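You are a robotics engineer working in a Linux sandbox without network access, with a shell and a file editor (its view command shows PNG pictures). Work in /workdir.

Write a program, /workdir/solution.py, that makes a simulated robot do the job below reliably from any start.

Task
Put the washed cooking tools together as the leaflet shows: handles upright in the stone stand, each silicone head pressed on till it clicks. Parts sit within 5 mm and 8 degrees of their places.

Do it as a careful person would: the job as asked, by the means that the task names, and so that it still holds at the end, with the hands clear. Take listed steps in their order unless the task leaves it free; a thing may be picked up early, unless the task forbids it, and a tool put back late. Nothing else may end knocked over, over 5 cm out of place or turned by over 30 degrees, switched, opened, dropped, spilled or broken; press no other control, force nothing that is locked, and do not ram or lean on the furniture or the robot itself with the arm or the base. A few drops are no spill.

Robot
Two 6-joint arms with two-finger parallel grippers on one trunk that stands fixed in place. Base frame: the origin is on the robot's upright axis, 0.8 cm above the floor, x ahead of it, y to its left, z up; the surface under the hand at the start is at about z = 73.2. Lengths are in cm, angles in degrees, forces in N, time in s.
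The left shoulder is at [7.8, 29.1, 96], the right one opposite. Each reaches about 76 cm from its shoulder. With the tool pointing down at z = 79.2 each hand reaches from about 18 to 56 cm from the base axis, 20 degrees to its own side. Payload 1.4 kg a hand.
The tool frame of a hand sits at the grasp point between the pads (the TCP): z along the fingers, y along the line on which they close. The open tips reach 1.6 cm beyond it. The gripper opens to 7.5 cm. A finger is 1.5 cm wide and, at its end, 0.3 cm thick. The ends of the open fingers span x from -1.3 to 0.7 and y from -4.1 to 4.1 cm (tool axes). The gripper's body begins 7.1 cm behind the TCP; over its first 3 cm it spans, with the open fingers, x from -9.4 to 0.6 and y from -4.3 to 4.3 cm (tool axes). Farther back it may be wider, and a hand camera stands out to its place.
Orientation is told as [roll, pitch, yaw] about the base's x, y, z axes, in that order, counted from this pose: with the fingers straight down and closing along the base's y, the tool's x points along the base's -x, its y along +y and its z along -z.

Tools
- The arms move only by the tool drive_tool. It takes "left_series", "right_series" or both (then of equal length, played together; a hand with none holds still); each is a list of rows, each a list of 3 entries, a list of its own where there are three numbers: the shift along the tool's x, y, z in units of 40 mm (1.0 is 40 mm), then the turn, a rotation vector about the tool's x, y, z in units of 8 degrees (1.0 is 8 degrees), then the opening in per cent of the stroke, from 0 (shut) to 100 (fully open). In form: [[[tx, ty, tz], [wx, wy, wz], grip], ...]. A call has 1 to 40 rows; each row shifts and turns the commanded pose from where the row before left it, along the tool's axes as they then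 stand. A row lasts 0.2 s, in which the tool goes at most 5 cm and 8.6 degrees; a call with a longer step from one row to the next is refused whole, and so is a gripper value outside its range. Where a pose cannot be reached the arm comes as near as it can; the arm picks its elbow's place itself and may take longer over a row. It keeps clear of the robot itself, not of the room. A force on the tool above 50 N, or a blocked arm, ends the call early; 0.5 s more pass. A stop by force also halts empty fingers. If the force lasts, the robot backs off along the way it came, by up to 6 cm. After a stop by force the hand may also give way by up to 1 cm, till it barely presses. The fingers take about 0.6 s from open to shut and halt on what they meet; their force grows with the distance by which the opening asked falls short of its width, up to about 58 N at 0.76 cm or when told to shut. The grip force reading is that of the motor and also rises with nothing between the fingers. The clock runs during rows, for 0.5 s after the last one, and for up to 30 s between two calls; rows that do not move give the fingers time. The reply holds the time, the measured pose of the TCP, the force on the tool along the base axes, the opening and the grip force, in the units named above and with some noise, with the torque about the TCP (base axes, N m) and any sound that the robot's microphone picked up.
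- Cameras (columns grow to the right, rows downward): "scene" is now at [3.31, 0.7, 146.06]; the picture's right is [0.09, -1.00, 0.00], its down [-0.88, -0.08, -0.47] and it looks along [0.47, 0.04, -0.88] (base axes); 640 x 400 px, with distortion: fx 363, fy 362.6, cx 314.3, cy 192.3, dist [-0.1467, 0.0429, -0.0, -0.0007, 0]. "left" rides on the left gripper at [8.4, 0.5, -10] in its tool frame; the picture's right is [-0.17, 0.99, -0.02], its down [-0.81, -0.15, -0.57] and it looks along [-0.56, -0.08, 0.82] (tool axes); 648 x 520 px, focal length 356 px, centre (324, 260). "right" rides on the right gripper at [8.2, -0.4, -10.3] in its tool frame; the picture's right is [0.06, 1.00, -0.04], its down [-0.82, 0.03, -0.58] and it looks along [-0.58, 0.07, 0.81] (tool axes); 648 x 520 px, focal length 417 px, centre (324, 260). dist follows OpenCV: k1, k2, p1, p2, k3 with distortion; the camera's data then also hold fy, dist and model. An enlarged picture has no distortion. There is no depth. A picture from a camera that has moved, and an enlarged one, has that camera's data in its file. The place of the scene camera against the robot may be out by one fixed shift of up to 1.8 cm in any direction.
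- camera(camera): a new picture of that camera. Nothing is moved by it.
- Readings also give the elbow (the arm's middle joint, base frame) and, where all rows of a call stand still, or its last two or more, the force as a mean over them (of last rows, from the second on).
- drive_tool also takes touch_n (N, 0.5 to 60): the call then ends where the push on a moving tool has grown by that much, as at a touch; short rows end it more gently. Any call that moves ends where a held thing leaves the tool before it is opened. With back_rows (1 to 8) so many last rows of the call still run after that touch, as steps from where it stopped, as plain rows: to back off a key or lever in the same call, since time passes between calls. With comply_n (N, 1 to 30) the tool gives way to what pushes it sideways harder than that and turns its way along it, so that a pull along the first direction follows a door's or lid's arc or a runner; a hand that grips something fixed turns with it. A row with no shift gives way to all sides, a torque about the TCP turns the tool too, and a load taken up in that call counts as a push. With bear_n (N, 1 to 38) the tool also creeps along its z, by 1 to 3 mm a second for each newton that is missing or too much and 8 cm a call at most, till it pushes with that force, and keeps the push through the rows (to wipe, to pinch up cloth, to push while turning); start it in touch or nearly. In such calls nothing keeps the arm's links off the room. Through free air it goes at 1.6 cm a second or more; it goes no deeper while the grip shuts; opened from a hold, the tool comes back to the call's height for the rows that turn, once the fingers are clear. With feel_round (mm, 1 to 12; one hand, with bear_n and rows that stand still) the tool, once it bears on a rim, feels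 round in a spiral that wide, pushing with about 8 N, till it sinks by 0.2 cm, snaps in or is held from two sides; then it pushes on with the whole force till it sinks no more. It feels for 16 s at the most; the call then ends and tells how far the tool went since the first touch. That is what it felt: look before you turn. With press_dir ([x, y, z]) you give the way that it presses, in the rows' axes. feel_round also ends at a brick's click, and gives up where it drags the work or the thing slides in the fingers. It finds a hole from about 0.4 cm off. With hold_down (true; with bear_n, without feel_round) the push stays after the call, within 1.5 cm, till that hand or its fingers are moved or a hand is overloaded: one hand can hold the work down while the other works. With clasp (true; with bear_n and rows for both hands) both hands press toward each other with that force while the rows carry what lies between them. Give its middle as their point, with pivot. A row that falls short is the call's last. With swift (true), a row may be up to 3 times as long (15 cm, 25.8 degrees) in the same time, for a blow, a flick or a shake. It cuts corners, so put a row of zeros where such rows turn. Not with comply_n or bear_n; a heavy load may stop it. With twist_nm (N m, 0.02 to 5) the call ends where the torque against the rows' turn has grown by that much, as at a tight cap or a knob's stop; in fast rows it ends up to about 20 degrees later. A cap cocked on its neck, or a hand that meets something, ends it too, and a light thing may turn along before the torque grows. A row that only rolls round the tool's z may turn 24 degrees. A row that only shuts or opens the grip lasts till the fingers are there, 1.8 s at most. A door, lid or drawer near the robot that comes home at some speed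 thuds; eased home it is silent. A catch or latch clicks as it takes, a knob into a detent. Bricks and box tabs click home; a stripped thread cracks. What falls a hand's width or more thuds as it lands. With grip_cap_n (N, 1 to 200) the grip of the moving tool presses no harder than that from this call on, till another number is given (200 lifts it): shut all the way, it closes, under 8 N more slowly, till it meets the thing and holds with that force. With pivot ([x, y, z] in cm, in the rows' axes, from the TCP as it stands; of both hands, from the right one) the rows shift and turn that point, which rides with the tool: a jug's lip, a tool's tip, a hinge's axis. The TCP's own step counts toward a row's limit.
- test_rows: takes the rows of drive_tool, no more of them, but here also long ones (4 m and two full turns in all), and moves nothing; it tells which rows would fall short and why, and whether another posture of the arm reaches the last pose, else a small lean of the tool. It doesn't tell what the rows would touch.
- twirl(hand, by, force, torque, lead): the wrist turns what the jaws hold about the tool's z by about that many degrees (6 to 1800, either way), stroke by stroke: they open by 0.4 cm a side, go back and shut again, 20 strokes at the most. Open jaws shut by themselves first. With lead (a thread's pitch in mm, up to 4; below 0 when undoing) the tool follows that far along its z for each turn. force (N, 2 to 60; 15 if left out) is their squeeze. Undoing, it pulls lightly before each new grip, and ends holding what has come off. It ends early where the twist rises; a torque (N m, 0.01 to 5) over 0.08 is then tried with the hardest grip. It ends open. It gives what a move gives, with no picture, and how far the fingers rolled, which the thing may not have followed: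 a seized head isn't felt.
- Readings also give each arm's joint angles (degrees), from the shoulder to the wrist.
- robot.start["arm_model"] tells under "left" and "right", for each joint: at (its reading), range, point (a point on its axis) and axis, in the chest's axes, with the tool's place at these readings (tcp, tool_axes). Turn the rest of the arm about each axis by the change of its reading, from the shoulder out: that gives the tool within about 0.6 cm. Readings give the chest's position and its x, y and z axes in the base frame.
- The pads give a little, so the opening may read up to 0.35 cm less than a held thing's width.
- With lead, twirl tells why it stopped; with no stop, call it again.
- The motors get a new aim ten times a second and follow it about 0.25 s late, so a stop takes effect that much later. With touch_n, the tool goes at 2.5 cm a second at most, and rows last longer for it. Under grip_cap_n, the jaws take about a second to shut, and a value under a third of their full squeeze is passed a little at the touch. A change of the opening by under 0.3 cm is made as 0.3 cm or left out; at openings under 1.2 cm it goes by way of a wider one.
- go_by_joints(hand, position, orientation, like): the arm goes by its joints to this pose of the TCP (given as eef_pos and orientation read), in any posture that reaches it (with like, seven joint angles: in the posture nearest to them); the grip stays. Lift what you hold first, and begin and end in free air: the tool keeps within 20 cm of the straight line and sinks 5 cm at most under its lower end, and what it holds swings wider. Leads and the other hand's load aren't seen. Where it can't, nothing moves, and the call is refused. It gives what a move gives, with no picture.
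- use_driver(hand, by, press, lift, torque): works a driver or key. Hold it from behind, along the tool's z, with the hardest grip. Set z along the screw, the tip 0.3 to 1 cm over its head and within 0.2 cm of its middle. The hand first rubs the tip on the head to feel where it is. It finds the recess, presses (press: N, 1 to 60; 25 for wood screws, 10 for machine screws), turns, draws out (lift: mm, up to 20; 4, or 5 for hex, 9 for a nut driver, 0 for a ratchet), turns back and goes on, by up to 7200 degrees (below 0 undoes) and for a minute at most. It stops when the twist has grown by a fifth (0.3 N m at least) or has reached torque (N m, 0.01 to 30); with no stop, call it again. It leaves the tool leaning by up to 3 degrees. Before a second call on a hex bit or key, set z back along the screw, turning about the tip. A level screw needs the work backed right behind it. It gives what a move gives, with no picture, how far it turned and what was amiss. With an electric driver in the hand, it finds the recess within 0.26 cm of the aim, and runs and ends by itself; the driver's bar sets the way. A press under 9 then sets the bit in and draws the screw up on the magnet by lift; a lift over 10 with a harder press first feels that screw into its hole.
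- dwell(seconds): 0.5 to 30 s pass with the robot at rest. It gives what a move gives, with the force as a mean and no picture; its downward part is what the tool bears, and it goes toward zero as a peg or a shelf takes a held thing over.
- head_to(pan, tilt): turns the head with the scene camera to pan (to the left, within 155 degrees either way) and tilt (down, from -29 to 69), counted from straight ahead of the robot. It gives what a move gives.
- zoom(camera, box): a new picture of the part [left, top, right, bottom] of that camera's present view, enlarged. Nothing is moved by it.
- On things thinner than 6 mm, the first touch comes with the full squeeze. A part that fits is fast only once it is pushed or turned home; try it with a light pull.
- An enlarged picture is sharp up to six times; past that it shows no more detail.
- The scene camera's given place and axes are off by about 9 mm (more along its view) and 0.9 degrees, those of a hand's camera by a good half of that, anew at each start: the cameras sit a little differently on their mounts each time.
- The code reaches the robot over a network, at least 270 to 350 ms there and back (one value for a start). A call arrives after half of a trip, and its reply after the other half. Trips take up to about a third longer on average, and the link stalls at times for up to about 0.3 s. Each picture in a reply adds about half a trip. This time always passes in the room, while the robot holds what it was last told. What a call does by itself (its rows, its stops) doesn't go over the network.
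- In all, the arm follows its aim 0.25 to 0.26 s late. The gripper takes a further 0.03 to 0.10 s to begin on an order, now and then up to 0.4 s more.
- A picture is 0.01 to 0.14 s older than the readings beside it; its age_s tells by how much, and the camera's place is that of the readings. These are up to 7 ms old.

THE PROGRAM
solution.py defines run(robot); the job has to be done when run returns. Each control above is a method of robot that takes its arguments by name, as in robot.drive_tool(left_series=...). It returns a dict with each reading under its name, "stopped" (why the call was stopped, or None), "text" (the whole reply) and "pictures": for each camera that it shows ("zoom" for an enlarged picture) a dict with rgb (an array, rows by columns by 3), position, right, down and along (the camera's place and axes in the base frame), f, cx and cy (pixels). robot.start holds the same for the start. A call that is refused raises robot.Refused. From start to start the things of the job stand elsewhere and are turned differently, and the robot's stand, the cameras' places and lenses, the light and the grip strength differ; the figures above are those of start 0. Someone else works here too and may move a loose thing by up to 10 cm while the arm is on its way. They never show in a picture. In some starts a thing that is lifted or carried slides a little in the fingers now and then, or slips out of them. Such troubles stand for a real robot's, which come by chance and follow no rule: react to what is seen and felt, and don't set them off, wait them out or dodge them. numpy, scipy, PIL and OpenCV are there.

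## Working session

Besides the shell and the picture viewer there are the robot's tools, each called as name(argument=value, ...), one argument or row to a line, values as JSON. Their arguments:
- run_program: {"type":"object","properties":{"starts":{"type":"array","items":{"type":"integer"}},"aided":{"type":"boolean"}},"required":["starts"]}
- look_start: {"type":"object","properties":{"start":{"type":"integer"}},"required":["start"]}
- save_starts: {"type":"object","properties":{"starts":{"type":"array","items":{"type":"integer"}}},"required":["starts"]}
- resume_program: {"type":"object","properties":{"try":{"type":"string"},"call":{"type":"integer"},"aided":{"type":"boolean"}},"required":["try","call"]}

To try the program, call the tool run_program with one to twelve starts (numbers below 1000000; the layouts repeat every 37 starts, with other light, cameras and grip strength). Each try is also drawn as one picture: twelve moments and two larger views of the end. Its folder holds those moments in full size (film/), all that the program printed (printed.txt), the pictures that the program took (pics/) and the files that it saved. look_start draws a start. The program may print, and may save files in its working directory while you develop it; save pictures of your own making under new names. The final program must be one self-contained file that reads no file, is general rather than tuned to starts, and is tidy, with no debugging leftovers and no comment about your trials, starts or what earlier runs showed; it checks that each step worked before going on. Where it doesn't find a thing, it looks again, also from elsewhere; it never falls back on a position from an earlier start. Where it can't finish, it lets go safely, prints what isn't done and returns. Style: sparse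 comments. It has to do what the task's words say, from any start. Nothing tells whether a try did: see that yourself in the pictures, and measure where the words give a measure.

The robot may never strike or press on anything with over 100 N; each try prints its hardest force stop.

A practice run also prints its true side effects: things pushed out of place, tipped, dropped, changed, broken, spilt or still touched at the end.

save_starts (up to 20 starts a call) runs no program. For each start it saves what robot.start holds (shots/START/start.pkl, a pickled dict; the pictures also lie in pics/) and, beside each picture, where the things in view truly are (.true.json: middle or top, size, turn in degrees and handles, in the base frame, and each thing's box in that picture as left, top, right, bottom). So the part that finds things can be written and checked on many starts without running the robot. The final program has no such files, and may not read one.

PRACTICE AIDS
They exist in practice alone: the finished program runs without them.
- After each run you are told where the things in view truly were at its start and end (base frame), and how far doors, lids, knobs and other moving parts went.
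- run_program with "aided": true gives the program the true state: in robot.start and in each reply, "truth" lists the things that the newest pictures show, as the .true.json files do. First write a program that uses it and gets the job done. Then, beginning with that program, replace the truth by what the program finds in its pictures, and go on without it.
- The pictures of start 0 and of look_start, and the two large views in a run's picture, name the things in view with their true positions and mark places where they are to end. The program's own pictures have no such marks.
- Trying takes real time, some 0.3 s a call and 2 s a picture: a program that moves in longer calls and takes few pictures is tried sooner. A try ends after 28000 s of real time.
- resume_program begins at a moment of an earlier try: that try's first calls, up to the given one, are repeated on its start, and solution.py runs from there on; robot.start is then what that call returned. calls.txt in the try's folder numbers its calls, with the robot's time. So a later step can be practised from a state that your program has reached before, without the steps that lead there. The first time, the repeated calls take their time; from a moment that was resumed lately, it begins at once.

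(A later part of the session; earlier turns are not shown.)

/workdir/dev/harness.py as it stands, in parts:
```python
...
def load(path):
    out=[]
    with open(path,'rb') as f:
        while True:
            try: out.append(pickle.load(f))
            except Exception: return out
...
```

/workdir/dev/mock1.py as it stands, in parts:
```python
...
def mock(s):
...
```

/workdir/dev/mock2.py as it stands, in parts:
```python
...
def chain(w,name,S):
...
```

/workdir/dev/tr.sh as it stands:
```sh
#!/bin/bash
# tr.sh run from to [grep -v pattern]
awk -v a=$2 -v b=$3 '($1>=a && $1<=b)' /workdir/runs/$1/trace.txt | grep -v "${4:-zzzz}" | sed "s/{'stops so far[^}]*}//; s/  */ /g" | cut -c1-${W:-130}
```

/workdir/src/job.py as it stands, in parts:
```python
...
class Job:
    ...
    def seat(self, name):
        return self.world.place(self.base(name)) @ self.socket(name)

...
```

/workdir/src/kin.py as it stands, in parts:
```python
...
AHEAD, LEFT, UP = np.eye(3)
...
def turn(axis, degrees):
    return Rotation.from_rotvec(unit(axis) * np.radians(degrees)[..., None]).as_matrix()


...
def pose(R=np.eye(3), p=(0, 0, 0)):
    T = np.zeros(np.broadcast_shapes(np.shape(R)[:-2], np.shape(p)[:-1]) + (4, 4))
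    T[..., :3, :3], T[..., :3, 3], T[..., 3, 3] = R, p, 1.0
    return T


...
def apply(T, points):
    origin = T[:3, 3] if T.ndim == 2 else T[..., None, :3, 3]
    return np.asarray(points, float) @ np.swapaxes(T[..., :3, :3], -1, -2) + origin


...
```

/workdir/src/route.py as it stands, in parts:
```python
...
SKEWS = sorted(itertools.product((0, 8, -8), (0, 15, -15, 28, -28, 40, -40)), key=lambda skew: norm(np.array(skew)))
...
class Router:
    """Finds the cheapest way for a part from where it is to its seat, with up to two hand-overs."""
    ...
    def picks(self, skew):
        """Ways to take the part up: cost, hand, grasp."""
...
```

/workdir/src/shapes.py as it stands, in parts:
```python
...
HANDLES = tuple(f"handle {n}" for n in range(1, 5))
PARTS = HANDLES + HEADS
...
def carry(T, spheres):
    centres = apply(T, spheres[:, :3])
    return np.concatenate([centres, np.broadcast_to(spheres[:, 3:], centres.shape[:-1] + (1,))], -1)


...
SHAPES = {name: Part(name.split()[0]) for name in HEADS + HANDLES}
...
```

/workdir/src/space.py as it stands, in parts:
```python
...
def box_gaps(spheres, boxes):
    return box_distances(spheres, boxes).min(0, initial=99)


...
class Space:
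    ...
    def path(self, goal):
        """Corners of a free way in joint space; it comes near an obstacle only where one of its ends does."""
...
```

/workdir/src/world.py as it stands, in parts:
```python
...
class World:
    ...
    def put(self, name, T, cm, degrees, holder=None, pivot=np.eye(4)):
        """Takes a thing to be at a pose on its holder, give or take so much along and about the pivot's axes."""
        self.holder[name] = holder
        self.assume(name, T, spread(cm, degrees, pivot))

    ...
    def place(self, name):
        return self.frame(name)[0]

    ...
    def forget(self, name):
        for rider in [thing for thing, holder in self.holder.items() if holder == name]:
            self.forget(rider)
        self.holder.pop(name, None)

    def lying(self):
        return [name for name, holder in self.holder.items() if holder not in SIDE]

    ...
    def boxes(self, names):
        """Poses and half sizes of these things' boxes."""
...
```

run_program(
  starts=[37,38,39,40],
)

```text
start 37: the program ran to its end; ended at 1099 s after 705 calls; force stops 0; side effects: none; picture: runs/019_start37/film.png
truly, at the start (base frame, cm): stone utensil stand middle [50.0, -0.1, 75.3], turned -101.0 degrees; beech handle middle [39.7, 44.1, 76.1], turned -56.0 degrees; beech handle middle [44.1, 39.5, 76.1], turned -74.0 degrees; beech handle middle [45.6, 35.3, 76.1], turned -71.0 degrees; beech handle middle [45.8, 29.0, 76.1], turned -84.0 degrees; pink spatula head middle [40.9, -42.5, 79.4], turned 56.0 degrees; green turner head middle [38.4, -28.4, 79.5], turned -114.0 degrees; yellow scraper head middle [40.0, -38.7, 75.0], turned 124.0 degrees; blue brush head middle [35.4, -21.1, 74.6], turned -88.0 degrees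; ribbed drying board middle [44.2, 37.6, 74.3], turned -67.0 degrees; pegged drying board middle [40.7, -34.5, 74.6], turned -114.0 degrees; leaflet middle [70.9, 0.9, 86.4], turned -84.0 degrees
truly, at the end (base frame, cm): stone utensil stand middle [50.0, -0.1, 75.3], turned -101.0 degrees; beech handle middle [47.9, -11.0, 83.6], turned -101.0 degrees; beech handle middle [50.8, 3.5, 83.6], turned -101.0 degrees; beech handle middle [52.1, 10.8, 83.6], turned -101.0 degrees; beech handle middle [49.4, -3.7, 83.6], turned -101.0 degrees; pink spatula head middle [47.9, -11.0, 95.4], turned 79.0 degrees; green turner head middle [49.4, -3.6, 95.5], turned -102.0 degrees; yellow scraper head middle [50.8, 3.5, 95.4], turned 81.0 degrees; blue brush head middle [52.0, 10.8, 94.9], turned 79.0 degrees; pegged drying board middle [40.7, -34.5, 74.6], turned -114.0 degrees; ribbed drying board middle [44.2, 37.6, 74.3], turned -67.0 degrees
Setback: handle 2 did not go in
All four tools are put together.

start 38: the program ran to its end; ended at 685 s after 373 calls; force stops 0; side effects: none; picture: runs/019_start38/film.png
truly, at the start (base frame, cm): stone utensil stand middle [48.0, -1.0, 76.5], turned -52.0 degrees; beech handle middle [47.0, 45.6, 77.2], turned 78.0 degrees; beech handle middle [46.1, 41.3, 77.2], turned 78.0 degrees; beech handle middle [45.1, 37.0, 77.2], turned 78.0 degrees; beech handle middle [44.7, 31.3, 77.2], turned -88.0 degrees; pink spatula head middle [51.8, -29.9, 80.2], turned 95.0 degrees; green turner head middle [42.7, -22.3, 80.2], turned -85.0 degrees; yellow scraper head middle [57.6, -28.7, 75.8], turned -66.0 degrees; blue brush head middle [48.0, -34.1, 76.3], turned 164.0 degrees; ribbed drying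 board middle [46.2, 38.8, 75.6], turned -102.0 degrees; pegged drying board middle [47.3, -26.1, 75.8], turned -85.0 degrees
truly, at the end (base frame, cm): stone utensil stand middle [48.0, -1.0, 76.5], turned -52.0 degrees; beech handle middle [46.0, 1.7, 84.0], turned 128.0 degrees; beech handle middle [50.1, -3.6, 84.0], turned 126.0 degrees; beech handle middle [60.3, 31.0, 75.1], turned 146.0 degrees; beech handle middle [54.1, -8.9, 84.0], turned -53.0 degrees; pink spatula head middle [51.8, -29.9, 80.2], turned 95.0 degrees; green turner head middle [42.7, -22.3, 80.2], turned -85.0 degrees; yellow scraper head middle [57.6, -28.7, 75.8], turned -66.0 degrees; blue brush head middle [48.0, -34.1, 76.3], turned 164.0 degrees; ribbed drying board middle [46.2, 38.9, 75.6], turned -102.0 degrees; pegged drying board middle [47.3, -26.1, 75.8], turned -85.0 degrees
Setback: stopped in row 13 (left hand): the held thing left the tool
Setback: no way to take handle 2 to its seat
Setback: no way to take handle 2 to its seat
Setback: no way to take handle 2 to its seat
Setback: no way to take handle 2 to its seat
Setback: no way to take handle 2 to its seat
Setback: no way to take handle 2 to its seat
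Setback: no way to take handle 2 to its seat
Setback: no way to take handle 2 to its seat
Setback: no way to take handle 2 to its seat
Setback: no way to take handle 2 to its seat
Not fitted: handle 2, pink, green, yellow, blue

start 39: the program ran to its end; ended at 1148 s after 752 calls; force stops 0; side effects: none; picture: runs/019_start39/film.png
truly, at the start (base frame, cm): stone utensil stand middle [42.8, 6.5, 75.6], turned 171.0 degrees; beech handle middle [46.1, 42.5, 76.3], turned -93.0 degrees; beech handle middle [44.5, 37.2, 76.3], turned -96.0 degrees; beech handle middle [44.1, 32.0, 76.3], turned -92.0 degrees; beech handle middle [43.2, 27.0, 76.3], turned -98.0 degrees; pink spatula head middle [52.0, -27.2, 79.7], turned 118.0 degrees; green turner head middle [38.8, -24.0, 79.7], turned -65.0 degrees; yellow scraper head middle [45.9, -17.0, 75.3], turned 92.0 degrees; blue brush head middle [46.6, -30.2, 75.5], turned 177.0 degrees; pegged drying board middle [44.8, -26.2, 74.9], turned -65.0 degrees; ribbed drying board middle [44.6, 34.8, 74.6], turned -96.0 degrees
truly, at the end (base frame, cm): stone utensil stand middle [42.8, 6.6, 75.6], turned 171.0 degrees; beech handle middle [53.7, 5.3, 83.8], turned 171.0 degrees; beech handle middle [32.0, 8.4, 83.8], turned 172.0 degrees; beech handle middle [39.2, 7.3, 83.8], turned 171.0 degrees; beech handle middle [46.4, 6.1, 83.8], turned 171.0 degrees; pink spatula head middle [32.0, 8.4, 95.5], turned 172.0 degrees; green turner head middle [39.2, 7.3, 95.5], turned -8.0 degrees; yellow scraper head middle [46.4, 6.1, 95.4], turned 173.0 degrees; blue brush head middle [53.8, 5.9, 94.9], turned 171.0 degrees; ribbed drying board middle [44.7, 34.9, 74.6], turned -96.0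 degrees; pegged drying board middle [44.8, -26.2, 74.9], turned -65.0 degrees
Setback: stopped in row 9 (left hand): the held thing left the tool
Setback: stopped in row 7 (left hand): the held thing left the tool
Setback: not where it was: handle 4
Setback: handle 2 is out of reach
Setback: handle 2 is out of reach
Setback: handle 2 is out of reach
Setback: handle 2 is out of reach
Setback: handle 2 is out of reach
Setback: handle 2 is out of reach
Setback: handle 2 is out of reach
Setback: handle 2 is out of reach
Setback: handle 2 is out of reach
Setback: handle 2 is out of reach
Not fitted: handle 2

start 40: the program ran to its end; ended at 1227 s after 745 calls; force stops 0; side effects: none; picture: runs/019_start40/film.png
truly, at the start (base frame, cm): stone utensil stand middle [44.3, 7.9, 76.3], turned 25.0 degrees; beech handle middle [45.5, 44.1, 77.0], turned -72.0 degrees; beech handle middle [48.0, 40.0, 77.0], turned -69.0 degrees; beech handle middle [50.6, 35.1, 77.0], turned -64.0 degrees; beech handle middle [51.5, 31.1, 77.0], turned -62.0 degrees; pink spatula head middle [52.4, -22.1, 80.3], turned 115.0 degrees; green turner head middle [38.8, -19.3, 80.4], turned -68.0 degrees; yellow scraper head middle [43.6, -11.9, 75.9], turned -104.0 degrees; blue brush head middle [57.5, -27.1, 75.5], turned -156.0 degrees; ribbed drying board middle [48.8, 37.0, 75.3], turned -62.0 degrees; pegged drying board middle [44.7, -21.8, 75.6], turned -68.0 degrees
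truly, at the end (base frame, cm): stone utensil stand middle [44.3, 7.9, 76.3], turned 25.0 degrees; beech handle middle [54.1, 12.5, 84.4], turned -156.0 degrees; beech handle middle [47.5, 9.5, 84.4], turned -154.0 degrees; beech handle middle [41.0, 6.3, 84.4], turned -154.0 degrees; beech handle middle [34.5, 3.3, 84.4], turned -155.0 degrees; pink spatula head middle [34.5, 3.3, 95.9], turned -154.0 degrees; green turner head middle [41.0, 6.3, 96.0], turned 27.0 degrees; yellow scraper head middle [47.5, 9.5, 95.9], turned -154.0 degrees; blue brush head middle [54.1, 12.5, 95.4], turned -158.0 degrees; ribbed drying board middle [48.8, 37.0, 75.3], turned -62.0 degrees; pegged drying board middle [44.8, -22.3, 75.6], turned -69.0 degrees
Setback: no way to take blue to its seat
Setback: no way to take blue to its seat
Setback: no way to take blue to its seat
Setback: no way to take blue to its seat
Setback: no way to take blue to its seat
Setback: no way to take blue to its seat
Setback: no way to take blue to its seat
Setback: blue has slid in the fingers
All four tools are put together.
```

View /workdir/runs/019_start38/film.png

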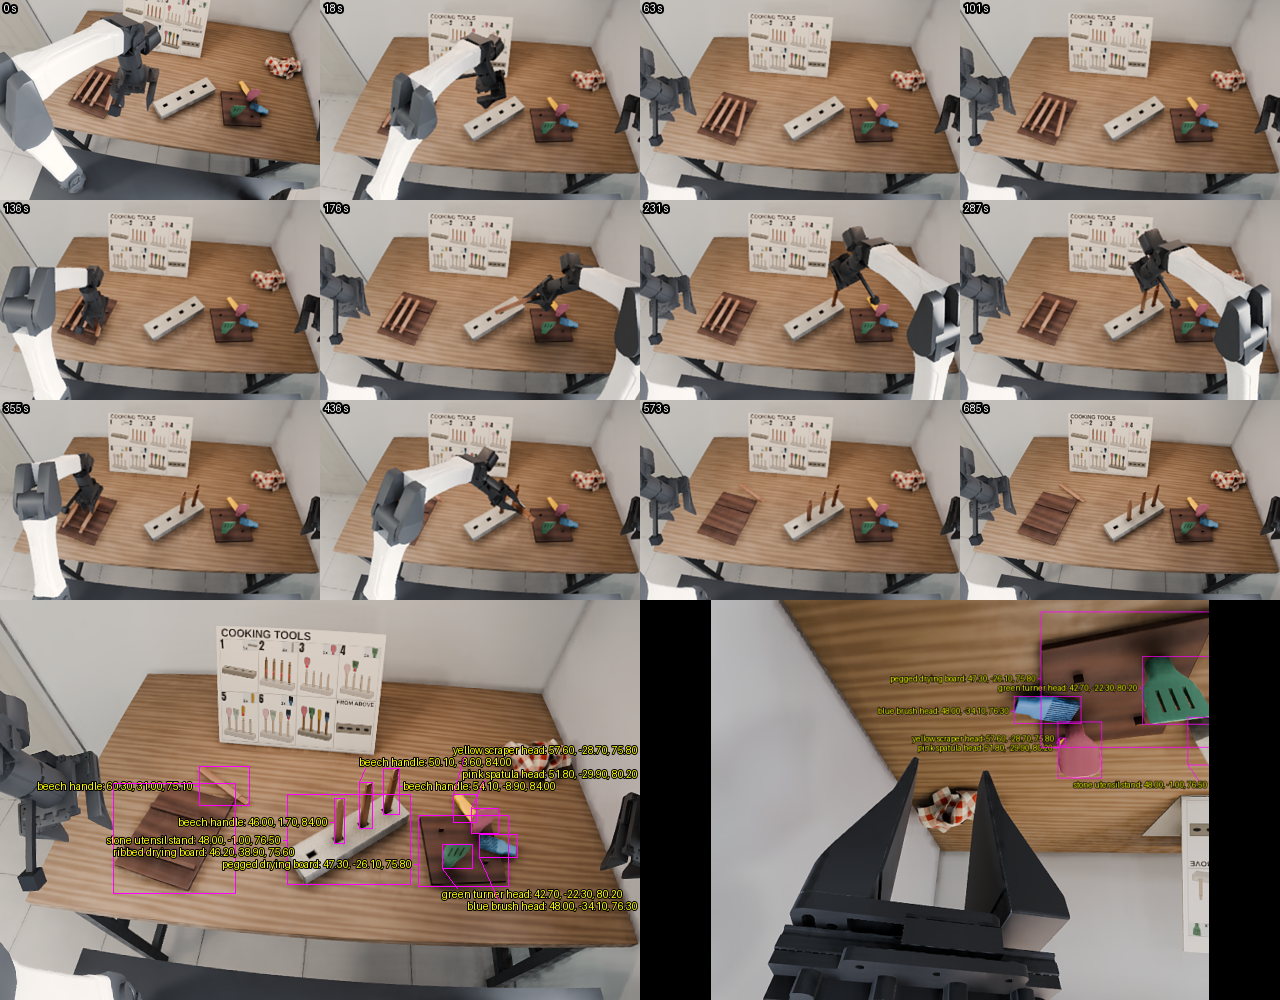

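```bash
cd /workdir && cp solution.py old/sol019.py && cat dev/mock1.py dev/mock2.py dev/harness.py dev/rp.py; ls runs/019_start38 runs/019_start38/pics | head -20; tail -5 runs/019_start38/calls.txt | cut -c1-200
```

```text
from dbg import *
from route import *
import json
def mock(s):
    d=pickle.load(open(f'shots/{s}/start.pkl','rb'));w=World(d);th={}
    for c in ['scene','left','right']:
        for t in json.load(open(f'shots/{s}/pics/000_{c}.true.json'))['things']: th[(t['name'],tuple(t['centre']))]=t
    th=list(th.values());S=[t for t in th if 'stand' in t['name']][0];k=S['size'][0]/30;w.value['scale'][0]=k
    w.put('stand',pose(turn(UP,S['yaw']%180-180),S['centre'][:2]+[S['foot_top_z'][1]]),.1,.1);hs=iter(HANDLES)
    w.put('leaflet',pose(turn(UP,-90),[max(68,S['centre'][0]+abs(np.cos(np.radians(S['yaw'])))*15+13),S['centre'][1],w.table+13.2]),.1,.1)
    for t in th:
        n=t['name'].split()[0];T=pose(turn(UP,t['yaw'])@turn(AHEAD,t['tilt']),t['centre'])
        if n=='pegged': w.put('board',pose(T[:3,:3],t['centre'][:2]+[w.table+1.2*k]),.1,.1)
        if n=='beech': w.put(next(hs),pose(turn(UP,t['yaw'])@turn(AHEAD,-90),t['centre']),.1,.1)
        if n in HEADS: w.put(n,T,.1,.1)
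    w.joints=dict(PARKED);return w
def seat(w,name,i):
    k=w.scale;h=(SHAPES[HANDLES[0]].length/2-HOLE_DEPTH) if name in HANDLES else SHAPES[HANDLES[0]].length-HOLE_DEPTH-TENON+SHAPES[name].length/2
    return w.place('stand')@shift((SHAPES['stand'].holes[i]+UP*h)*k)
def desc(w,n,g):
    T=g.pose;return '%s%.1f/%.0f%s'%('wt'[int(abs(T[1,1])>.7)]+'o'*int(abs(apply(T,[-.3,0,.3])[0])>.9),apply(T,[-.3,0,.3])[2]/w.scale+SHAPES[n].length/2,np.degrees(np.arccos(np.clip(-T[2,2],-1,1))),'du'[int(T[2,0]>0)])
if __name__=='__main__':
  for s in sys.argv[1:]:
    w=mock(s);H=apply(w.place('stand'),SHAPES['stand'].holes);order=[0,1,2,3][::1 if H[0,0]>H[3,0] else -1];o=[];t=time.time()
    for name,i in zip(HANDLES+HEADS,order*2):
        if name not in w.holder: o.append('-');continue
        for ease in (0,1):
            r=Router(w,name,seat(w,name,i),ease);f=r.first_grasp()
            if f: break
        if not f: o.append('%s FAIL(%d,%s)'%(name[:3],len(r.picks((0,0))),[sum(np.isfinite([r.ending(h,g) for g in r.grasps])) for h in SIDE]))
        else:
            c,h,g=f;txt='%s%s %.1f %s:%s'%(name[:1],'!'*ease,c,h[0].upper(),desc(w,name,g))
            while True:
                c,nx=r.onward(h,g,1)
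                if not np.isfinite(c): c,nx=r.onward(h,g,2)
                if nx is None: break
                h=OTHER[h];g=nx[1];txt+='>'+desc(w,name,g)
            o.append(txt)
        w.put(name,seat(w,name,i),.1,.1)
    print(s,'%.0fs'%(time.time()-t),' | '.join(o),flush=True)
import sys;sys.path[:0]=['/workdir/src','/workdir/dev']
from mock1 import *
import route
def chain(w,name,S):
    for ease in (0,1):
        r=Router(w,name,S,ease);f=r.first_grasp()
        if f: break
    if not f: return 50,'%s FAIL(%d,%s)'%(name[:3],len(r.picks((0,0))),[sum(np.isfinite([r.ending(h,g) for g in r.grasps])) for h in SIDE])
    c,h,g=f;c0=c+3*ease;txt='%s%s %.1f %s:%s'%(name[:1],'!'*ease,c,h[0].upper(),desc(w,name,g))
    while True:
        c,nx=r.onward(h,g,1)
        if not np.isfinite(c): c,nx=r.onward(h,g,2)
        if nx is None: break
        h=OTHER[h];g=nx[1];txt+='>'+desc(w,name,g)
    return c0,txt
if __name__=='__main__':
  if sys.argv[1]=='noedge':
    route.HOLDS['pink']=route.HOLDS['green']=HEAD_HOLDS;sys.argv.pop(1)
  for s in sys.argv[1:]:
    w0=mock(s);T=w0.place('stand')
    print(s,'stand',T[:2,3].round(),'yaw %.0f'%np.degrees(np.arctan2(T[1,0],T[0,0])),'k %.2f'%w0.scale,' '.join('%s%s'%(n[0],w0.place(n)[:2,3].round()) for n in HEADS if n in w0.holder))
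    for i,n in enumerate(HANDLES): w0.put(n,seat(w0,n,i),.1,.1)
    for order in ([0,1,2,3],[3,2,1,0]):
        w=copy.deepcopy(w0);o=[];tot=0
        for name,i in zip(HEADS,order):
            if name in w.holder:
                c,t=chain(w,name,seat(w,name,i));o.append(t);tot+=c
            w.put(name,seat(w,name,i),.1,.1)
        print('   %5.1f'%tot,' | '.join(o),flush=True)
"""Logging / replay wrapper."""
import pickle,time,os,sys,cv2,numpy as np,traceback
def load(path):
    out=[]
    with open(path,'rb') as f:
        while True:
            try: out.append(pickle.load(f))
            except Exception: return out
def unpack(r):
    if 'pictures' not in r: return r
    r=dict(r);r['pictures']={c:dict(p,rgb=cv2.imdecode(p['rgb'],1)) for c,p in r['pictures'].items()};return r
def pack(r):
    if 'pictures' not in r: return r
    r=dict(r);r['pictures']={c:dict(p,rgb=cv2.imencode('.png',np.ascontiguousarray(p['rgb']))[1]) for c,p in r['pictures'].items()};return r
class End(BaseException): pass
class Refused(Exception): pass
class Logged:
    def __init__(s,robot=None,replay=None,upto=None,out='log.pkl'):
        s.robot=robot;s.old=load(replay) if replay else [];s.n=0;s.warned=False
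        if upto is not None: s.old=s.old[:upto+1]
        s.Refused=robot.Refused if robot else Refused
        s.f=open(out,'wb') if robot else None
        s.start=unpack(s.old[0][2]) if s.old else robot.start
        s.truth={};s.last=s.start;s.save('start',{},s.start);s.t0=time.time();s.pics=0
    def save(s,name,k,r):
        if s.f: pickle.dump((name,k,pack(r)),s.f);s.f.flush()
        if 'time_s' in r: s.time=r['time_s']
        if r.get('truth'): s.truth=r['truth']
    def __getattr__(s,name):
        def call(**k):
            s.n+=1;s.pics+=name in('camera','zoom')
            if s.n<len(s.old):
                n,k0,r=s.old[s.n]
                if n!=name or list(k)!=list(k0) or k.get('camera')!=k0.get('camera'): raise End(f'diverged at {s.n}: {name} {list(k)} vs {n} {list(k0)}')
                r=unpack(r)
            elif s.robot is None: raise End('end of log')
            else: r=getattr(s.robot,name)(**k)
            s.save(name,k,r);s.last=r
            return r
        return call
"""replay up to a call (with the run's own code unless CUR=1) and pickle the job state"""
import sys,pickle,os
own='/workdir/old/v'+sys.argv[1][:3]
if not os.environ.get('CUR'):
    sys.path[:0]=[own];import job
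sys.path[:0]=['/workdir/src','/workdir/dev']
import wrap
def state(d,upto):
    os.makedirs('/workdir/view/rp_'+d,exist_ok=True)
    return wrap.go(None,'/workdir/view/rp_'+d,f'/workdir/runs/{d}/log.pkl',upto,False)
if __name__=='__main__':
    J=state(sys.argv[1],int(sys.argv[2]));pickle.dump((J.world,J.hole,J.rig.aim,J.grasp),open(f'/workdir/view/st_{sys.argv[1]}_{sys.argv[2]}.pkl','wb'))
runs/019_start38:
calls.txt
film
film.png
pics
printed.txt
solution.py

runs/019_start38/pics:
000_left.json
000_left.png
000_right.json
000_right.png
000_scene.json
000_scene.png
005_scene.json
005_scene.png
006_zoom.json
006_zoom.png
007_zoom.json
369 672.4 s zoom
370 672.9 s zoom
371 673.3 s zoom
372 673.8 s zoom
373 684.3 s zoom
```

```bash
cd /workdir && cat > dev/b1.py <<'E'
import sys;sys.path[:0]=['/workdir/src','/workdir/dev']
from mock2 import *
w=mock(1);print(w.table,w.scale,w.place('stand')[:3,3],w.place('leaflet')[:3,3])
H=apply(w.place('stand'),SHAPES['stand'].holes);order=[0,1,2,3][::1 if H[0,0]>H[3,0] else -1]
for n,i in zip(HANDLES[:3],order): w.put(n,seat(w,n,i),.1,.1)
n=HANDLES[3]
for yaw in (146,146+180):
    w.put(n,pose(turn(UP,yaw)@turn(AHEAD,-90),[60.3,31,w.table+.6*w.scale]),.1,.1)
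    print(w.place(n)[:3,2])
    r=Router(w,n,seat(w,n,order[3]),1)
    print([(s,len(r.picks(s))) for s in SKEWS])
    print(chain(w,n,seat(w,n,order[3])))
E
python dev/b1.py
```

```text
74.50800000000001 0.9266666666666666 [48.  -1.  78.4] [70.23 -1.   87.71]
[-0.56 -0.83  0.  ]
[((0, 0), 17), ((8, 0), 1), ((-8, 0), 0), ((0, 15), 19), ((0, -15), 12), ((8, 15), 6), ((8, -15), 0), ((-8, 15), 0), ((-8, -15), 0), ((0, 28), 6), ((0, -28), 12), ((8, 28), 0), ((8, -28), 0), ((-8, 28), 0), ((-8, -28), 0), ((0, 40), 6), ((0, -40), 13), ((8, 40), 0), ((8, -40), 0), ((-8, 40), 0), ((-8, -40), 0)]
(np.float64(8.698125897340269), 'h 8.7 L:w15.1/90d>w9.0/75d')
[0.56 0.83 0.  ]
[((0, 0), 18), ((8, 0), 0), ((-8, 0), 2), ((0, 15), 20), ((0, -15), 13), ((8, 15), 0), ((8, -15), 0), ((-8, 15), 8), ((-8, -15), 1), ((0, 28), 8), ((0, -28), 13), ((8, 28), 0), ((8, -28), 0), ((-8, 28), 0), ((-8, -28), 0), ((0, 40), 11), ((0, -40), 13), ((8, 40), 0), ((8, -40), 0), ((-8, 40), 0), ((-8, -40), 0)]
(np.float64(5.99422379368735), 'h 6.0 L:w2.5/90u>w14.6/30d')
```

```bash
cd /workdir && awk '$1>=290' runs/019_start38/calls.txt | cut -c1-60 | awk '{printf "%s | ", $0} NR%4==0{print ""}'; ls runs/019_start38/pics/*.png | tail -75 | xargs -n1 basename | tr '\n' ' '
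```

```text
290 451.7 s drive_tool | 291 452.7 s drive_tool | 292 453.9 s drive_tool | 293 455.3 s drive_tool | 
294 456.7 s drive_tool | 295 458.6 s drive_tool | 296 458.9 s camera | 297 459.3 s zoom | 
298 459.8 s zoom | 299 464.5 s drive_tool | 300 464.8 s zoom | 301 468.5 s drive_tool | 
302 471.9 s drive_tool | 303 472.2 s camera | 304 472.6 s zoom | 305 473.1 s zoom | 
306 475.3 s drive_tool | 307 476.3 s drive_tool | 308 476.6 s camera | 309 477.1 s zoom | 
310 477.5 s zoom | 311 478.9 s drive_tool | 312 479.9 s drive_tool | 313 480.9 s drive_tool | 
314 481.9 s drive_tool | 315 482.9 s drive_tool | 316 483.2 s camera | 317 483.6 s zoom | 
318 484.1 s zoom | 319 486.5 s drive_tool | 320 487.5 s drive_tool | 321 489.3 s drive_tool | 
322 491.7 s drive_tool | 323 492.0 s camera | 324 492.5 s zoom | 325 492.9 s zoom | 
326 505.1 s drive_tool | 327 509.1 s drive_tool | 328 509.4 s zoom | 329 518.7 s zoom | 
330 519.1 s zoom | 331 519.6 s zoom | 332 520.0 s zoom | 333 528.9 s zoom | 
334 537.3 s zoom | 335 537.7 s zoom | 336 538.1 s zoom | 337 538.6 s zoom | 
338 547.0 s zoom | 339 555.3 s zoom | 340 555.8 s zoom | 341 556.2 s zoom | 
342 556.6 s zoom | 343 565.0 s zoom | 344 573.1 s zoom | 345 573.6 s zoom | 
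346 574.0 s zoom | 347 574.5 s zoom | 348 582.6 s zoom | 349 590.5 s zoom | 
350 590.9 s zoom | 351 591.3 s zoom | 352 591.8 s zoom | 353 599.8 s zoom | 
354 608.0 s zoom | 355 608.4 s zoom | 356 608.8 s zoom | 357 609.3 s zoom | 
358 618.9 s zoom | 359 627.8 s zoom | 360 628.2 s zoom | 361 628.8 s zoom | 
362 629.2 s zoom | 363 639.1 s zoom | 364 649.8 s zoom | 365 650.2 s zoom | 
366 650.6 s zoom | 367 651.1 s zoom | 368 661.9 s zoom | 369 672.4 s zoom | 
370 672.9 s zoom | 371 673.3 s zoom | 372 673.8 s zoom | 373 684.3 s zoom | 
294_zoom.png 297_left.png 298_zoom.png 301_left.png 302_zoom.png 309_left.png 310_zoom.png 315_left.png 316_zoom.png 317_zoom.png 319_left.png 320_zoom.png 321_zoom.png 331_right.png 332_zoom.png 334_zoom.png 336_zoom.png 339_right.png 340_zoom.png 341_zoom.png 344_right.png 345_zoom.png 346_zoom.png 352_right.png 353_zoom.png 355_zoom.png 360_right.png 361_zoom.png 362_zoom.png 366_zoom.png 367_zoom.png 368_zoom.png 369_zoom.png 370_zoom.png 371_zoom.png 372_zoom.png 374_zoom.png 375_zoom.png 376_zoom.png 377_zoom.png 378_zoom.png 379_zoom.png 380_zoom.png 381_zoom.png 382_zoom.png 383_zoom.png 385_zoom.png 386_zoom.png 387_zoom.png 388_zoom.png 389_zoom.png 390_zoom.png 391_zoom.png 392_zoom.png 393_zoom.png 394_zoom.png 396_zoom.png 397_zoom.png 398_zoom.png 399_zoom.png 400_zoom.png 401_zoom.png 402_zoom.png 403_zoom.png 404_zoom.png 405_zoom.png 407_zoom.png 408_zoom.png 409_zoom.png 410_zoom.png 411_zoom.png 412_zoom.png 413_zoom.png 414_zoom.png 415_zoom.png 
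```

```bash
cd /workdir; grep -n head_to runs/019_start38/calls.txt; ls runs/019_start38/pics/*.png | xargs -n1 basename | grep -n -A14 scene | tail -18 | tr '\n' ' '; cat dev/mont.py | head -20
```

```text
3:3 6.4 s head_to
31:31 64.7 s head_to
248:248 375.4 s head_to
32-071_left.png 33-072_zoom.png -- 116:282_scene.png 117-283_zoom.png 118-284_zoom.png 119-285_zoom.png 120-287_left.png 121-289_left.png 122-291_left.png 123-294_zoom.png 124-297_left.png 125-298_zoom.png 126-301_left.png 127-302_zoom.png 128-309_left.png 129-310_zoom.png 130-315_left.png import cv2,numpy as np,sys
def mont(ims,cols,w=None):
    ims=[cv2.imread(i) if isinstance(i,str) else i for i in ims]
    if w: ims=[cv2.resize(i,(w,int(i.shape[0]*w/i.shape[1])),interpolation=cv2.INTER_AREA) for i in ims]
    H=max(i.shape[0] for i in ims);W=max(i.shape[1] for i in ims)
    rows=(len(ims)+cols-1)//cols
    o=np.zeros((rows*H,cols*W,3),np.uint8)
    for k,i in enumerate(ims):
        o[k//cols*H:k//cols*H+i.shape[0],k%cols*W:k%cols*W+i.shape[1]]=i
    return o
if __name__=='__main__':
    cv2.imwrite(sys.argv[1],mont(sys.argv[4:],int(sys.argv[2]),int(sys.argv[3]) or None))
```

```bash
cd /workdir/runs/019_start38/pics && python ../../../dev/mont.py /workdir/view/m.jpg 3 440 284_zoom.png 287_left.png 289_left.png 291_left.png 415_zoom.png
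```

```text
(no output)
```

View /workdir/view/m.jpg

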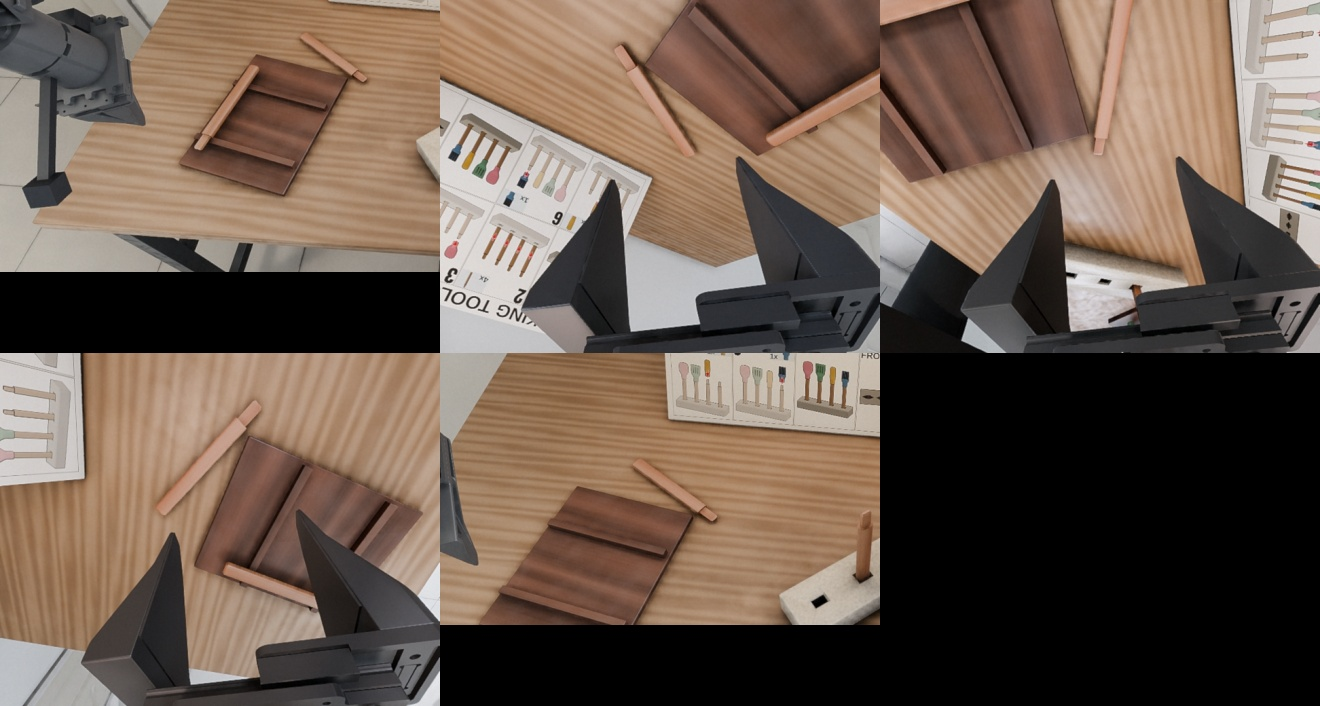

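```bash
cd /workdir && cat > dev/mc.py <<'E'
"""Monte Carlo: routes for dropped parts. mc.py seed0 seed1"""
import sys;sys.path[:0]=['/workdir/src','/workdir/dev']
from mock2 import *
def case(seed):
    g=np.random.default_rng(seed);s=g.integers(20);w=mock(s)
    H=apply(w.place('stand'),SHAPES['stand'].holes);order=[0,1,2,3][::1 if H[0,0]>H[3,0] else -1]
    k=g.integers(8);name=PARTS[k];row=order[::g.choice([1,-1])] if abs(H[0,0]-H[3,0])<12 else order[::-1]
    holes=order+row
    for n,i in zip(PARTS[:k],holes): w.put(n,seat(w,n,i),.1,.1)
    w.forget(name);S=SHAPES[name]
    while True:
        R=turn(UP,g.uniform(0,360))@turn(AHEAD,90 if k<4 else 93)
        T=pose(R,[g.uniform(26,62),g.uniform(-10,45) if k<4 else g.uniform(-42,25),w.table-(S.vertices@R[2]).min()*w.scale])
        if box_gaps(carry(T,S.spheres*w.scale),w.boxes(w.lying())).min()>0.3: break
    T[2,3]+=g.normal()*0.15
    w.put(name,T,.1,.1);return s,w,name,seat(w,name,holes[k])
if __name__=='__main__':
  for seed in (range(int(sys.argv[1]),int(sys.argv[2])) if sys.argv[1]!='l' else map(int,sys.argv[2:])):
    s,w,name,S=case(seed);t=time.time();T=w.place(name)
    near=box_gaps(carry(T,SHAPES[name].spheres*w.scale),w.boxes(n for n in w.lying() if n!=name)).min()
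    c,txt=chain(w,name,S)
    print(seed,'L%d'%s,T[:2,3].round(),'dir %.0f'%np.degrees(np.arctan2(T[1,2],T[0,2])),'dz %.2f'%((apply(T,SHAPES[name].vertices*w.scale)[:,2].min()-w.table)),'near %.1f'%near,'%.0fs'%(time.time()-t),txt,flush=True)
E
export OMP_NUM_THREADS=1; (timeout 560 python dev/mc.py 0 100 > view/mc_a.txt & timeout 560 python dev/mc.py 100 200 > view/mc_b.txt; wait); cat view/mc_[ab].txt | wc -l; grep -h 'FAIL\|!' view/mc_[ab].txt
```

```text
200
2 L16 [41. 25.] dir 151 dz 0.08 near 3.1 17s han FAIL(0,[np.int64(52), np.int64(20)])
3 L16 [55. 22.] dir -5 dz -0.07 near 0.3 9s h! 10.2 L:w14.6/120d>w3.0/180u>t12.0/45d
8 L14 [37. 33.] dir -95 dz -0.35 near 2.0 9s h! 6.5 L:w15.0/90d>w9.0/75d
11 L2 [44. 26.] dir 43 dz -0.02 near 0.9 16s han FAIL(0,[np.int64(66), np.int64(36)])
42 L1 [57.  5.] dir 68 dz -0.29 near 2.5 13s yel FAIL(0,[np.int64(0), np.int64(32)])
49 L0 [48. 26.] dir 51 dz 0.02 near 1.0 16s han FAIL(0,[np.int64(22), np.int64(38)])
60 L3 [28. 44.] dir -80 dz -0.19 near 15.0 9s h! 3.2 L:w15.3/75d
61 L8 [50. 29.] dir -172 dz 0.16 near 1.1 13s han FAIL(0,[np.int64(58), np.int64(54)])
67 L15 [55. 37.] dir -86 dz -0.24 near 4.3 6s h! 4.4 L:w6.4/90d>t14.6/15d
69 L1 [57.  7.] dir 100 dz -0.24 near 3.8 7s p! 4.9 L:w0.9/60u
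75 L13 [50. 28.] dir -35 dz 0.08 near 1.0 15s han FAIL(0,[np.int64(12), np.int64(60)])
86 L19 [ 48. -17.] dir -27 dz -0.12 near 0.7 8s p! 9.0 R:w6.5/90d>t7.7/30d
90 L13 [45. 13.] dir 155 dz -0.05 near 2.4 15s han FAIL(0,[np.int64(16), np.int64(62)])
91 L14 [56. 39.] dir -21 dz 0.21 near 0.7 5s h! 6.9 L:w14.6/120d>w9.0/75d
102 L8 [43. 39.] dir 157 dz 0.18 near 1.1 11s han FAIL(0,[np.int64(16), np.int64(38)])
111 L9 [50. 32.] dir 92 dz 0.37 near 0.5 15s han FAIL(0,[np.int64(18), np.int64(24)])
112 L3 [44. 35.] dir -62 dz 0.03 near 1.0 15s han FAIL(0,[np.int64(34), np.int64(10)])
113 L5 [28. 29.] dir -29 dz -0.30 near 4.7 12s h! 6.0 L:w9.5/90d>w14.6/60d
116 L4 [60. 42.] dir -134 dz -0.02 near 1.3 5s h! 5.4 L:w6.0/60u>w14.6/45d
126 L6 [31. 33.] dir 101 dz -0.23 near 7.4 11s h! 3.4 L:w15.3/75d
132 L17 [53. 39.] dir -160 dz 0.17 near 2.5 8s han FAIL(0,[np.int64(22), np.int64(56)])
143 L18 [44. 26.] dir -98 dz -0.24 near 13.8 11s h! 3.3 L:w15.3/75d
148 L1 [62. 25.] dir 130 dz -0.10 near 0.3 4s gre FAIL(0,[np.int64(24), np.int64(2)])
149 L6 [44. 45.] dir -19 dz 0.14 near 1.0 11s han FAIL(0,[np.int64(50), np.int64(10)])
150 L10 [38. 28.] dir -168 dz -0.30 near 1.3 18s han FAIL(0,[np.int64(14), np.int64(40)])
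151 L14 [52. 28.] dir 40 dz -0.25 near 3.8 7s h! 4.7 L:w3.4/90d>w14.6/45d
155 L2 [39. 25.] dir -151 dz 0.27 near 0.6 19s han FAIL(0,[np.int64(72), np.int64(50)])
167 L15 [32. 34.] dir 117 dz 0.01 near 1.0 20s han FAIL(0,[np.int64(66), np.int64(16)])
171 L15 [36. 35.] dir 105 dz 0.05 near 1.0 18s han FAIL(0,[np.int64(66), np.int64(16)])
173 L16 [49. 34.] dir 32 dz 0.15 near 1.0 11s han FAIL(0,[np.int64(14), np.int64(16)])
182 L15 [37. 33.] dir 81 dz 0.11 near 0.9 16s han FAIL(0,[np.int64(32), np.int64(34)])
185 L5 [33. -9.] dir 26 dz -0.19 near 0.3 11s h! 4.4 R:w6.4/90d>t14.6/15d
188 L8 [56. 24.] dir 169 dz 0.27 near 3.0 12s han FAIL(0,[np.int64(12), np.int64(26)])
```

```bash
cd /workdir && W=170 dev/tr.sh 018_start10 755 770; python - <<'E'
import sys;sys.path[:0]=['/workdir/dev']
from harness import load
L=load('runs/018_start12/log.pkl')
for n in range(507,514):
    r=L[n][2]
    if 'text' in r and L[n][0]=='drive_tool':
        t=r['text'];print(n,r['time_s'],r['stopped'],[l for l in t.split('\n') if not any(l.startswith(p) for p in ('left_','right_','chest','head','time'))], r['left_contact_force'],r['right_contact_force'])
E
```

```text
 755 1116 fit stand l78:0.97 s73:1.00 S3
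 755 1116 AT stand [ 38.16 -12.16 77.61] -77.1
 755 1116 fit handle 1 l57:0.96 s35:1.00 r48:1.00 S24
 755 1116 LEAN handle 1 [-0.2 1.1] z -0.05
 755 1116 fit yellow l155:0.97 s101:0.97 r147:0.97 S11
 755 1116 LEAN handle 1 [-0.2 0.8] z -0.04
 755 1116 MISS yellow [-0. -0. 0.07] [0. 0.8 0.6] doubt 0.035
 755 1116 PICK blue
 756 1122 . l 18 [31. 42. 99.8] lag [ 0.03 -0.32 0. -0.11 0.24 0.52] F [1.0, -0.2, 0.4] g 2.83 GAP 2.1 2.1@0 5.7 
 757 1125 . r 11 [ 31.2 -41.8 100.1] lag [-0.28 -0.21 0.43 -0.24 0.2 -0.55] F [-1.9, 1.7, -0.8] g 7.5 GAP 3.9 3.9@0 6.4 
 758 1125 fit stand s57:1.00 S1
 758 1125 AT stand [ 38.18 -12.13 77.61] -77.1
 758 1125 fit blue s95:0.97 S3
 758 1125 fit board s147:0.90 S0
 758 1125 AT board [ 40.39 -40.01 74.28] -0.9
 759 1128 . r 2 [ 31.1 -41.8 100.1] lag [-0.3 0.02 0.22 -0.14 0.1 -0.57] F [0.6, -0.3, 0.4] g 5.7 
 759 1128 TAKE right blue w4.2/90d
 760 1131 . r 12 [ 25.2 -30.4 82.6] lag [ 0.41 0.25 -0.03 -0.23 -0.17 0.45] F [0.0, 0.4, -0.5] g 5.7 GAP 6.5 2.4@11 2.4 
 762 1131 fit blue r170:0.98 s109:0.98 S15
 762 1131 fit board r127:0.99 s90:0.87 S24
 762 1131 AT board [ 40.49 -40.02 74.29] -1.1
 763 1134 . r 3 [ 25.4 -30.6 82.3] lag [ 0.38 0.24 0.65 -1.24 0.29 0.64] F [0.5, -2.0, 1.9] g 5.7 
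 764 1136 . r 9 [ 27.1 -30.4 78.7] lag [ 0.1 0.68 0.19 -0.98 0.11 0.04] F [-1.2, -1.2, 1.8] g 5.7 
 766 1136 fit blue r170:0.98 s111:0.97 S7
 766 1136 fit board r128:0.97 s81:0.91 S16
 766 1136 AT board [ 40.56 -40. 74.29] -1.0
 767 1140 . r 7 [ 27.9 -30.3 76.3] lag [ 0.71 0.76 -0.09 -1.79 0.45 0.75] F [-15.1, -5.5, 28.3] g 5.69 
 768 1141 TROUBLE stopped in row 1 (right hand): the force on the tool passed its limit at 65 N (the readings are from after the stop)
 768 1141 . r 1 [ 28. -30.3 76.4] lag [0. 0. 0. 0. 0. 0.] F [-9.4, -5.0, 25.8] g 5.67 stopped in row 1 (right hand): the force on the tool passed its limit at 65 N (the r
 768 1141 WITHDRAW
 769 1144 . r 11 [ 26.8 -30.3 81.8] lag [-0.87 -0.63 -0.48 1.18 -0.78 -0.86] F [-0.4, 0.2, -3.1] g 5.7 GAP -0.0 -0.0@0 4.2 
 769 1144 CATCH_UP
507 810.1 None ["right joints allow a turn about the tool's z of: [110.0, -120.0]"] [-5.2, -3.7, -1.6] [0.4, 0.8, 18.4]
508 811.3 None ["right joints allow a turn about the tool's z of: [120.0, -120.0]"] [-6.5, -2.8, -1.4] [0.8, 1.0, 17.8]
509 812.6 None ["right joints allow a turn about the tool's z of: [120.0, -120.0]"] [-5.1, -2.0, -1.6] [1.1, 0.4, 20.1]
510 813.9 None ["right joints allow a turn about the tool's z of: [120.0, -120.0]"] [-6.3, -3.3, -1.6] [1.7, 1.4, 19.9]
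511 815.7 None ["right joints allow a turn about the tool's z of: [110.0, -110.0]"] [-1.2, 0.1, 0.4] [-1.6, -2.2, 5.6]
512 817.2 None ["right joints allow a turn about the tool's z of: [110.0, -110.0]"] [-1.3, -0.2, -0.6] [3.0, 2.6, 4.5]
513 818.7 None ["right joints allow a turn about the tool's z of: [110.0, -110.0]"] [-0.9, -0.7, -0.8] [-0.3, 1.1, 4.3]
```

```bash
cd /workdir/runs/018_start10/fits && python ../../../dev/mont.py /workdir/view/m.jpg 1 1000 0762_board.jpg 0766_board.jpg; cd /workdir; W=150 dev/tr.sh 018_start12 500 530 | grep -v fit
```

```text
 500 801 . r 2 [51.5 15. 93.6] lag [-0.04 1.06 0.18 8.34 0.05 0.05] F [-2.2, -2.5, 9.3] g 2.72 
 501 802 . r 2 [51.6 15. 93.4] lag [ 0.05 0.82 0.5 10.09 0.18 0.02] F [-1.5, -1.9, 10.9] g 2.72 
 502 804 . r 2 [51.6 15. 93.3] lag [ 0.08 0.93 0.63 11.54 0.11 0.05] F [-0.7, 1.5, 10.2] g 2.72 
 503 805 . r 2 [51.4 15. 93.2] lag [-0.09 1.28 0.39 12.92 -0.17 -0.01] F [1.2, 0.9, 11.4] g 2.72 
 504 806 . r 2 [51.5 14.9 93.1] lag [ 0.01 1.34 0.57 14.26 -0.07 0.02] F [-1.8, 0.0, 13.7] g 2.72 
 505 808 . r 2 [51.4 15. 92.8] lag [-0.04 1.4 0.7 15.35 -0.12 -0.03] F [-0.2, 0.5, 14.5] g 2.72 
 506 809 . r 2 [51.4 15. 92.7] lag [-0.06 1.51 0.77 16.7 -0.06 -0.03] F [-0.4, -1.2, 15.8] g 2.72 
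 507 810 . r 2 [51.5 14.9 92.6] lag [ 0. 1.62 0.81 18.22 -0.1 -0.05] F [0.4, 0.8, 18.4] g 2.72 
 508 811 . r 2 [51.4 14.9 92.5] lag [-0.05 1.84 0.86 19.44 -0.16 -0.13] F [0.8, 1.0, 17.8] g 2.72 
 509 813 . r 2 [51.5 15. 92.4] lag [-0.03 1.82 1.15 20.76 -0.05 -0.04] F [1.1, 0.4, 20.1] g 2.72 
 510 814 . r 2 [51.3 15. 92. ] lag [-0.18 1.8 1.16 22.05 -0.11 -0.15] F [1.7, 1.4, 19.9] g 2.72 
 511 816 . r 2 [51.6 15.2 93.8] lag [-0.23 2.07 1.52 27.07 -0.26 -0.04] F [-1.6, -2.2, 5.6] g 2.72 
 512 817 . r 3 [51.2 14.8 93.8] lag [-0.31 2.6 0.29 29.68 -0.24 -0.3 ] F [3.0, 2.6, 4.5] g 2.72 
 513 819 . r 3 [51.3 14.8 93.7] lag [-0.27 2.86 0.03 31.37 -0.13 -0.49] F [-0.3, 1.1, 4.3] g 2.72 
 514 820 . r 2 [51.3 14.8 93.5] lag [-0.26 3.21 -0.04 32.28 -0.17 -0.59] F [1.4, 1.4, 5.8] g 2.72 
 515 821 . r 2 [51.4 14.8 93.4] lag [-0.21 3.51 0.29 32.72 -0.13 -0.65] F [0.4, 0.8, 7.0] g 2.72 
 516 822 . r 2 [51.3 15. 93.3] lag [-0.29 3.55 0.74 33.64 -0.03 -0.55] F [-0.8, -2.2, 12.7] g 2.72 
 517 824 . r 2 [51.5 14.9 93.2] lag [-0.27 3.39 1.2 35.09 -0.16 -0.38] F [0.2, -0.2, 12.8] g 2.72 
 518 825 . r 2 [51.5 14.9 93.1] lag [-0.17 3.37 1.71 36.2 0.02 -0.34] F [-0.6, -0.6, 14.5] g 2.72 
 519 826 . r 2 [51.5 14.8 92.9] lag [-0.09 3.21 1.97 37.68 0.08 -0.35] F [0.1, -0.5, 14.2] g 2.72 
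 520 828 . r 2 [51.4 14.9 92.7] lag [-0.14 2.97 2.6 38.69 0.02 -0.31] F [0.2, -0.9, 16.1] g 2.72 
 521 829 . r 2 [51.4 14.8 92.6] lag [-0.09 2.85 2.79 40.51 0.05 -0.23] F [-0.5, -1.1, 18.1] g 2.72 
 522 830 . r 2 [51.3 14.9 92.4] lag [-0.21 2.86 3.02 41.89 -0.09 -0.07] F [1.7, 1.3, 19.6] g 2.72 
 523 831 . r 2 [51.3 14.8 92.4] lag [-0.26 3.03 3.17 43.15 -0.05 -0.09] F [1.2, 0.7, 19.6] g 2.72 
 524 833 TROUBLE stopped in row 2 (right hand): the arm was blocked
 524 833 . r 2 [51.6 15. 93.8] lag [0. 0. 0. 0. 0. 0.] F [-1.3, -0.4, 2.8] g 2.72 stopped in row 2 (right hand): the arm was blocked; the commanded po
 524 833 STAND_UP green
 524 833 LET_GO green
 525 834 . r 2 [51.4 14.8 92.4] lag [ 0.09 0.13 -0.02 -3.92 0.39 -0.07] F [0.7, 1.5, 0.8] g 4.42 
 526 837 . r 7 [48. 12.3 90.8] lag [ 0.04 -0. 0.6 -5.92 0.35 -0.08] F [2.6, 3.1, -2.8] g 4.42 
 529 837 AT stand [54.38 11.54 78.62] -54.8
 529 837 LEAN handle 2 [0.2 0.6] z -0.18
 529 837 LEAN handle 2 [0.3 0.6] z -0.17
 529 837 MISS green [0. 0. 1.16] [ 0.1 -0.7 0.2] doubt 0.036
 529 837 WITHDRAW
 529 837 CATCH_UP
```

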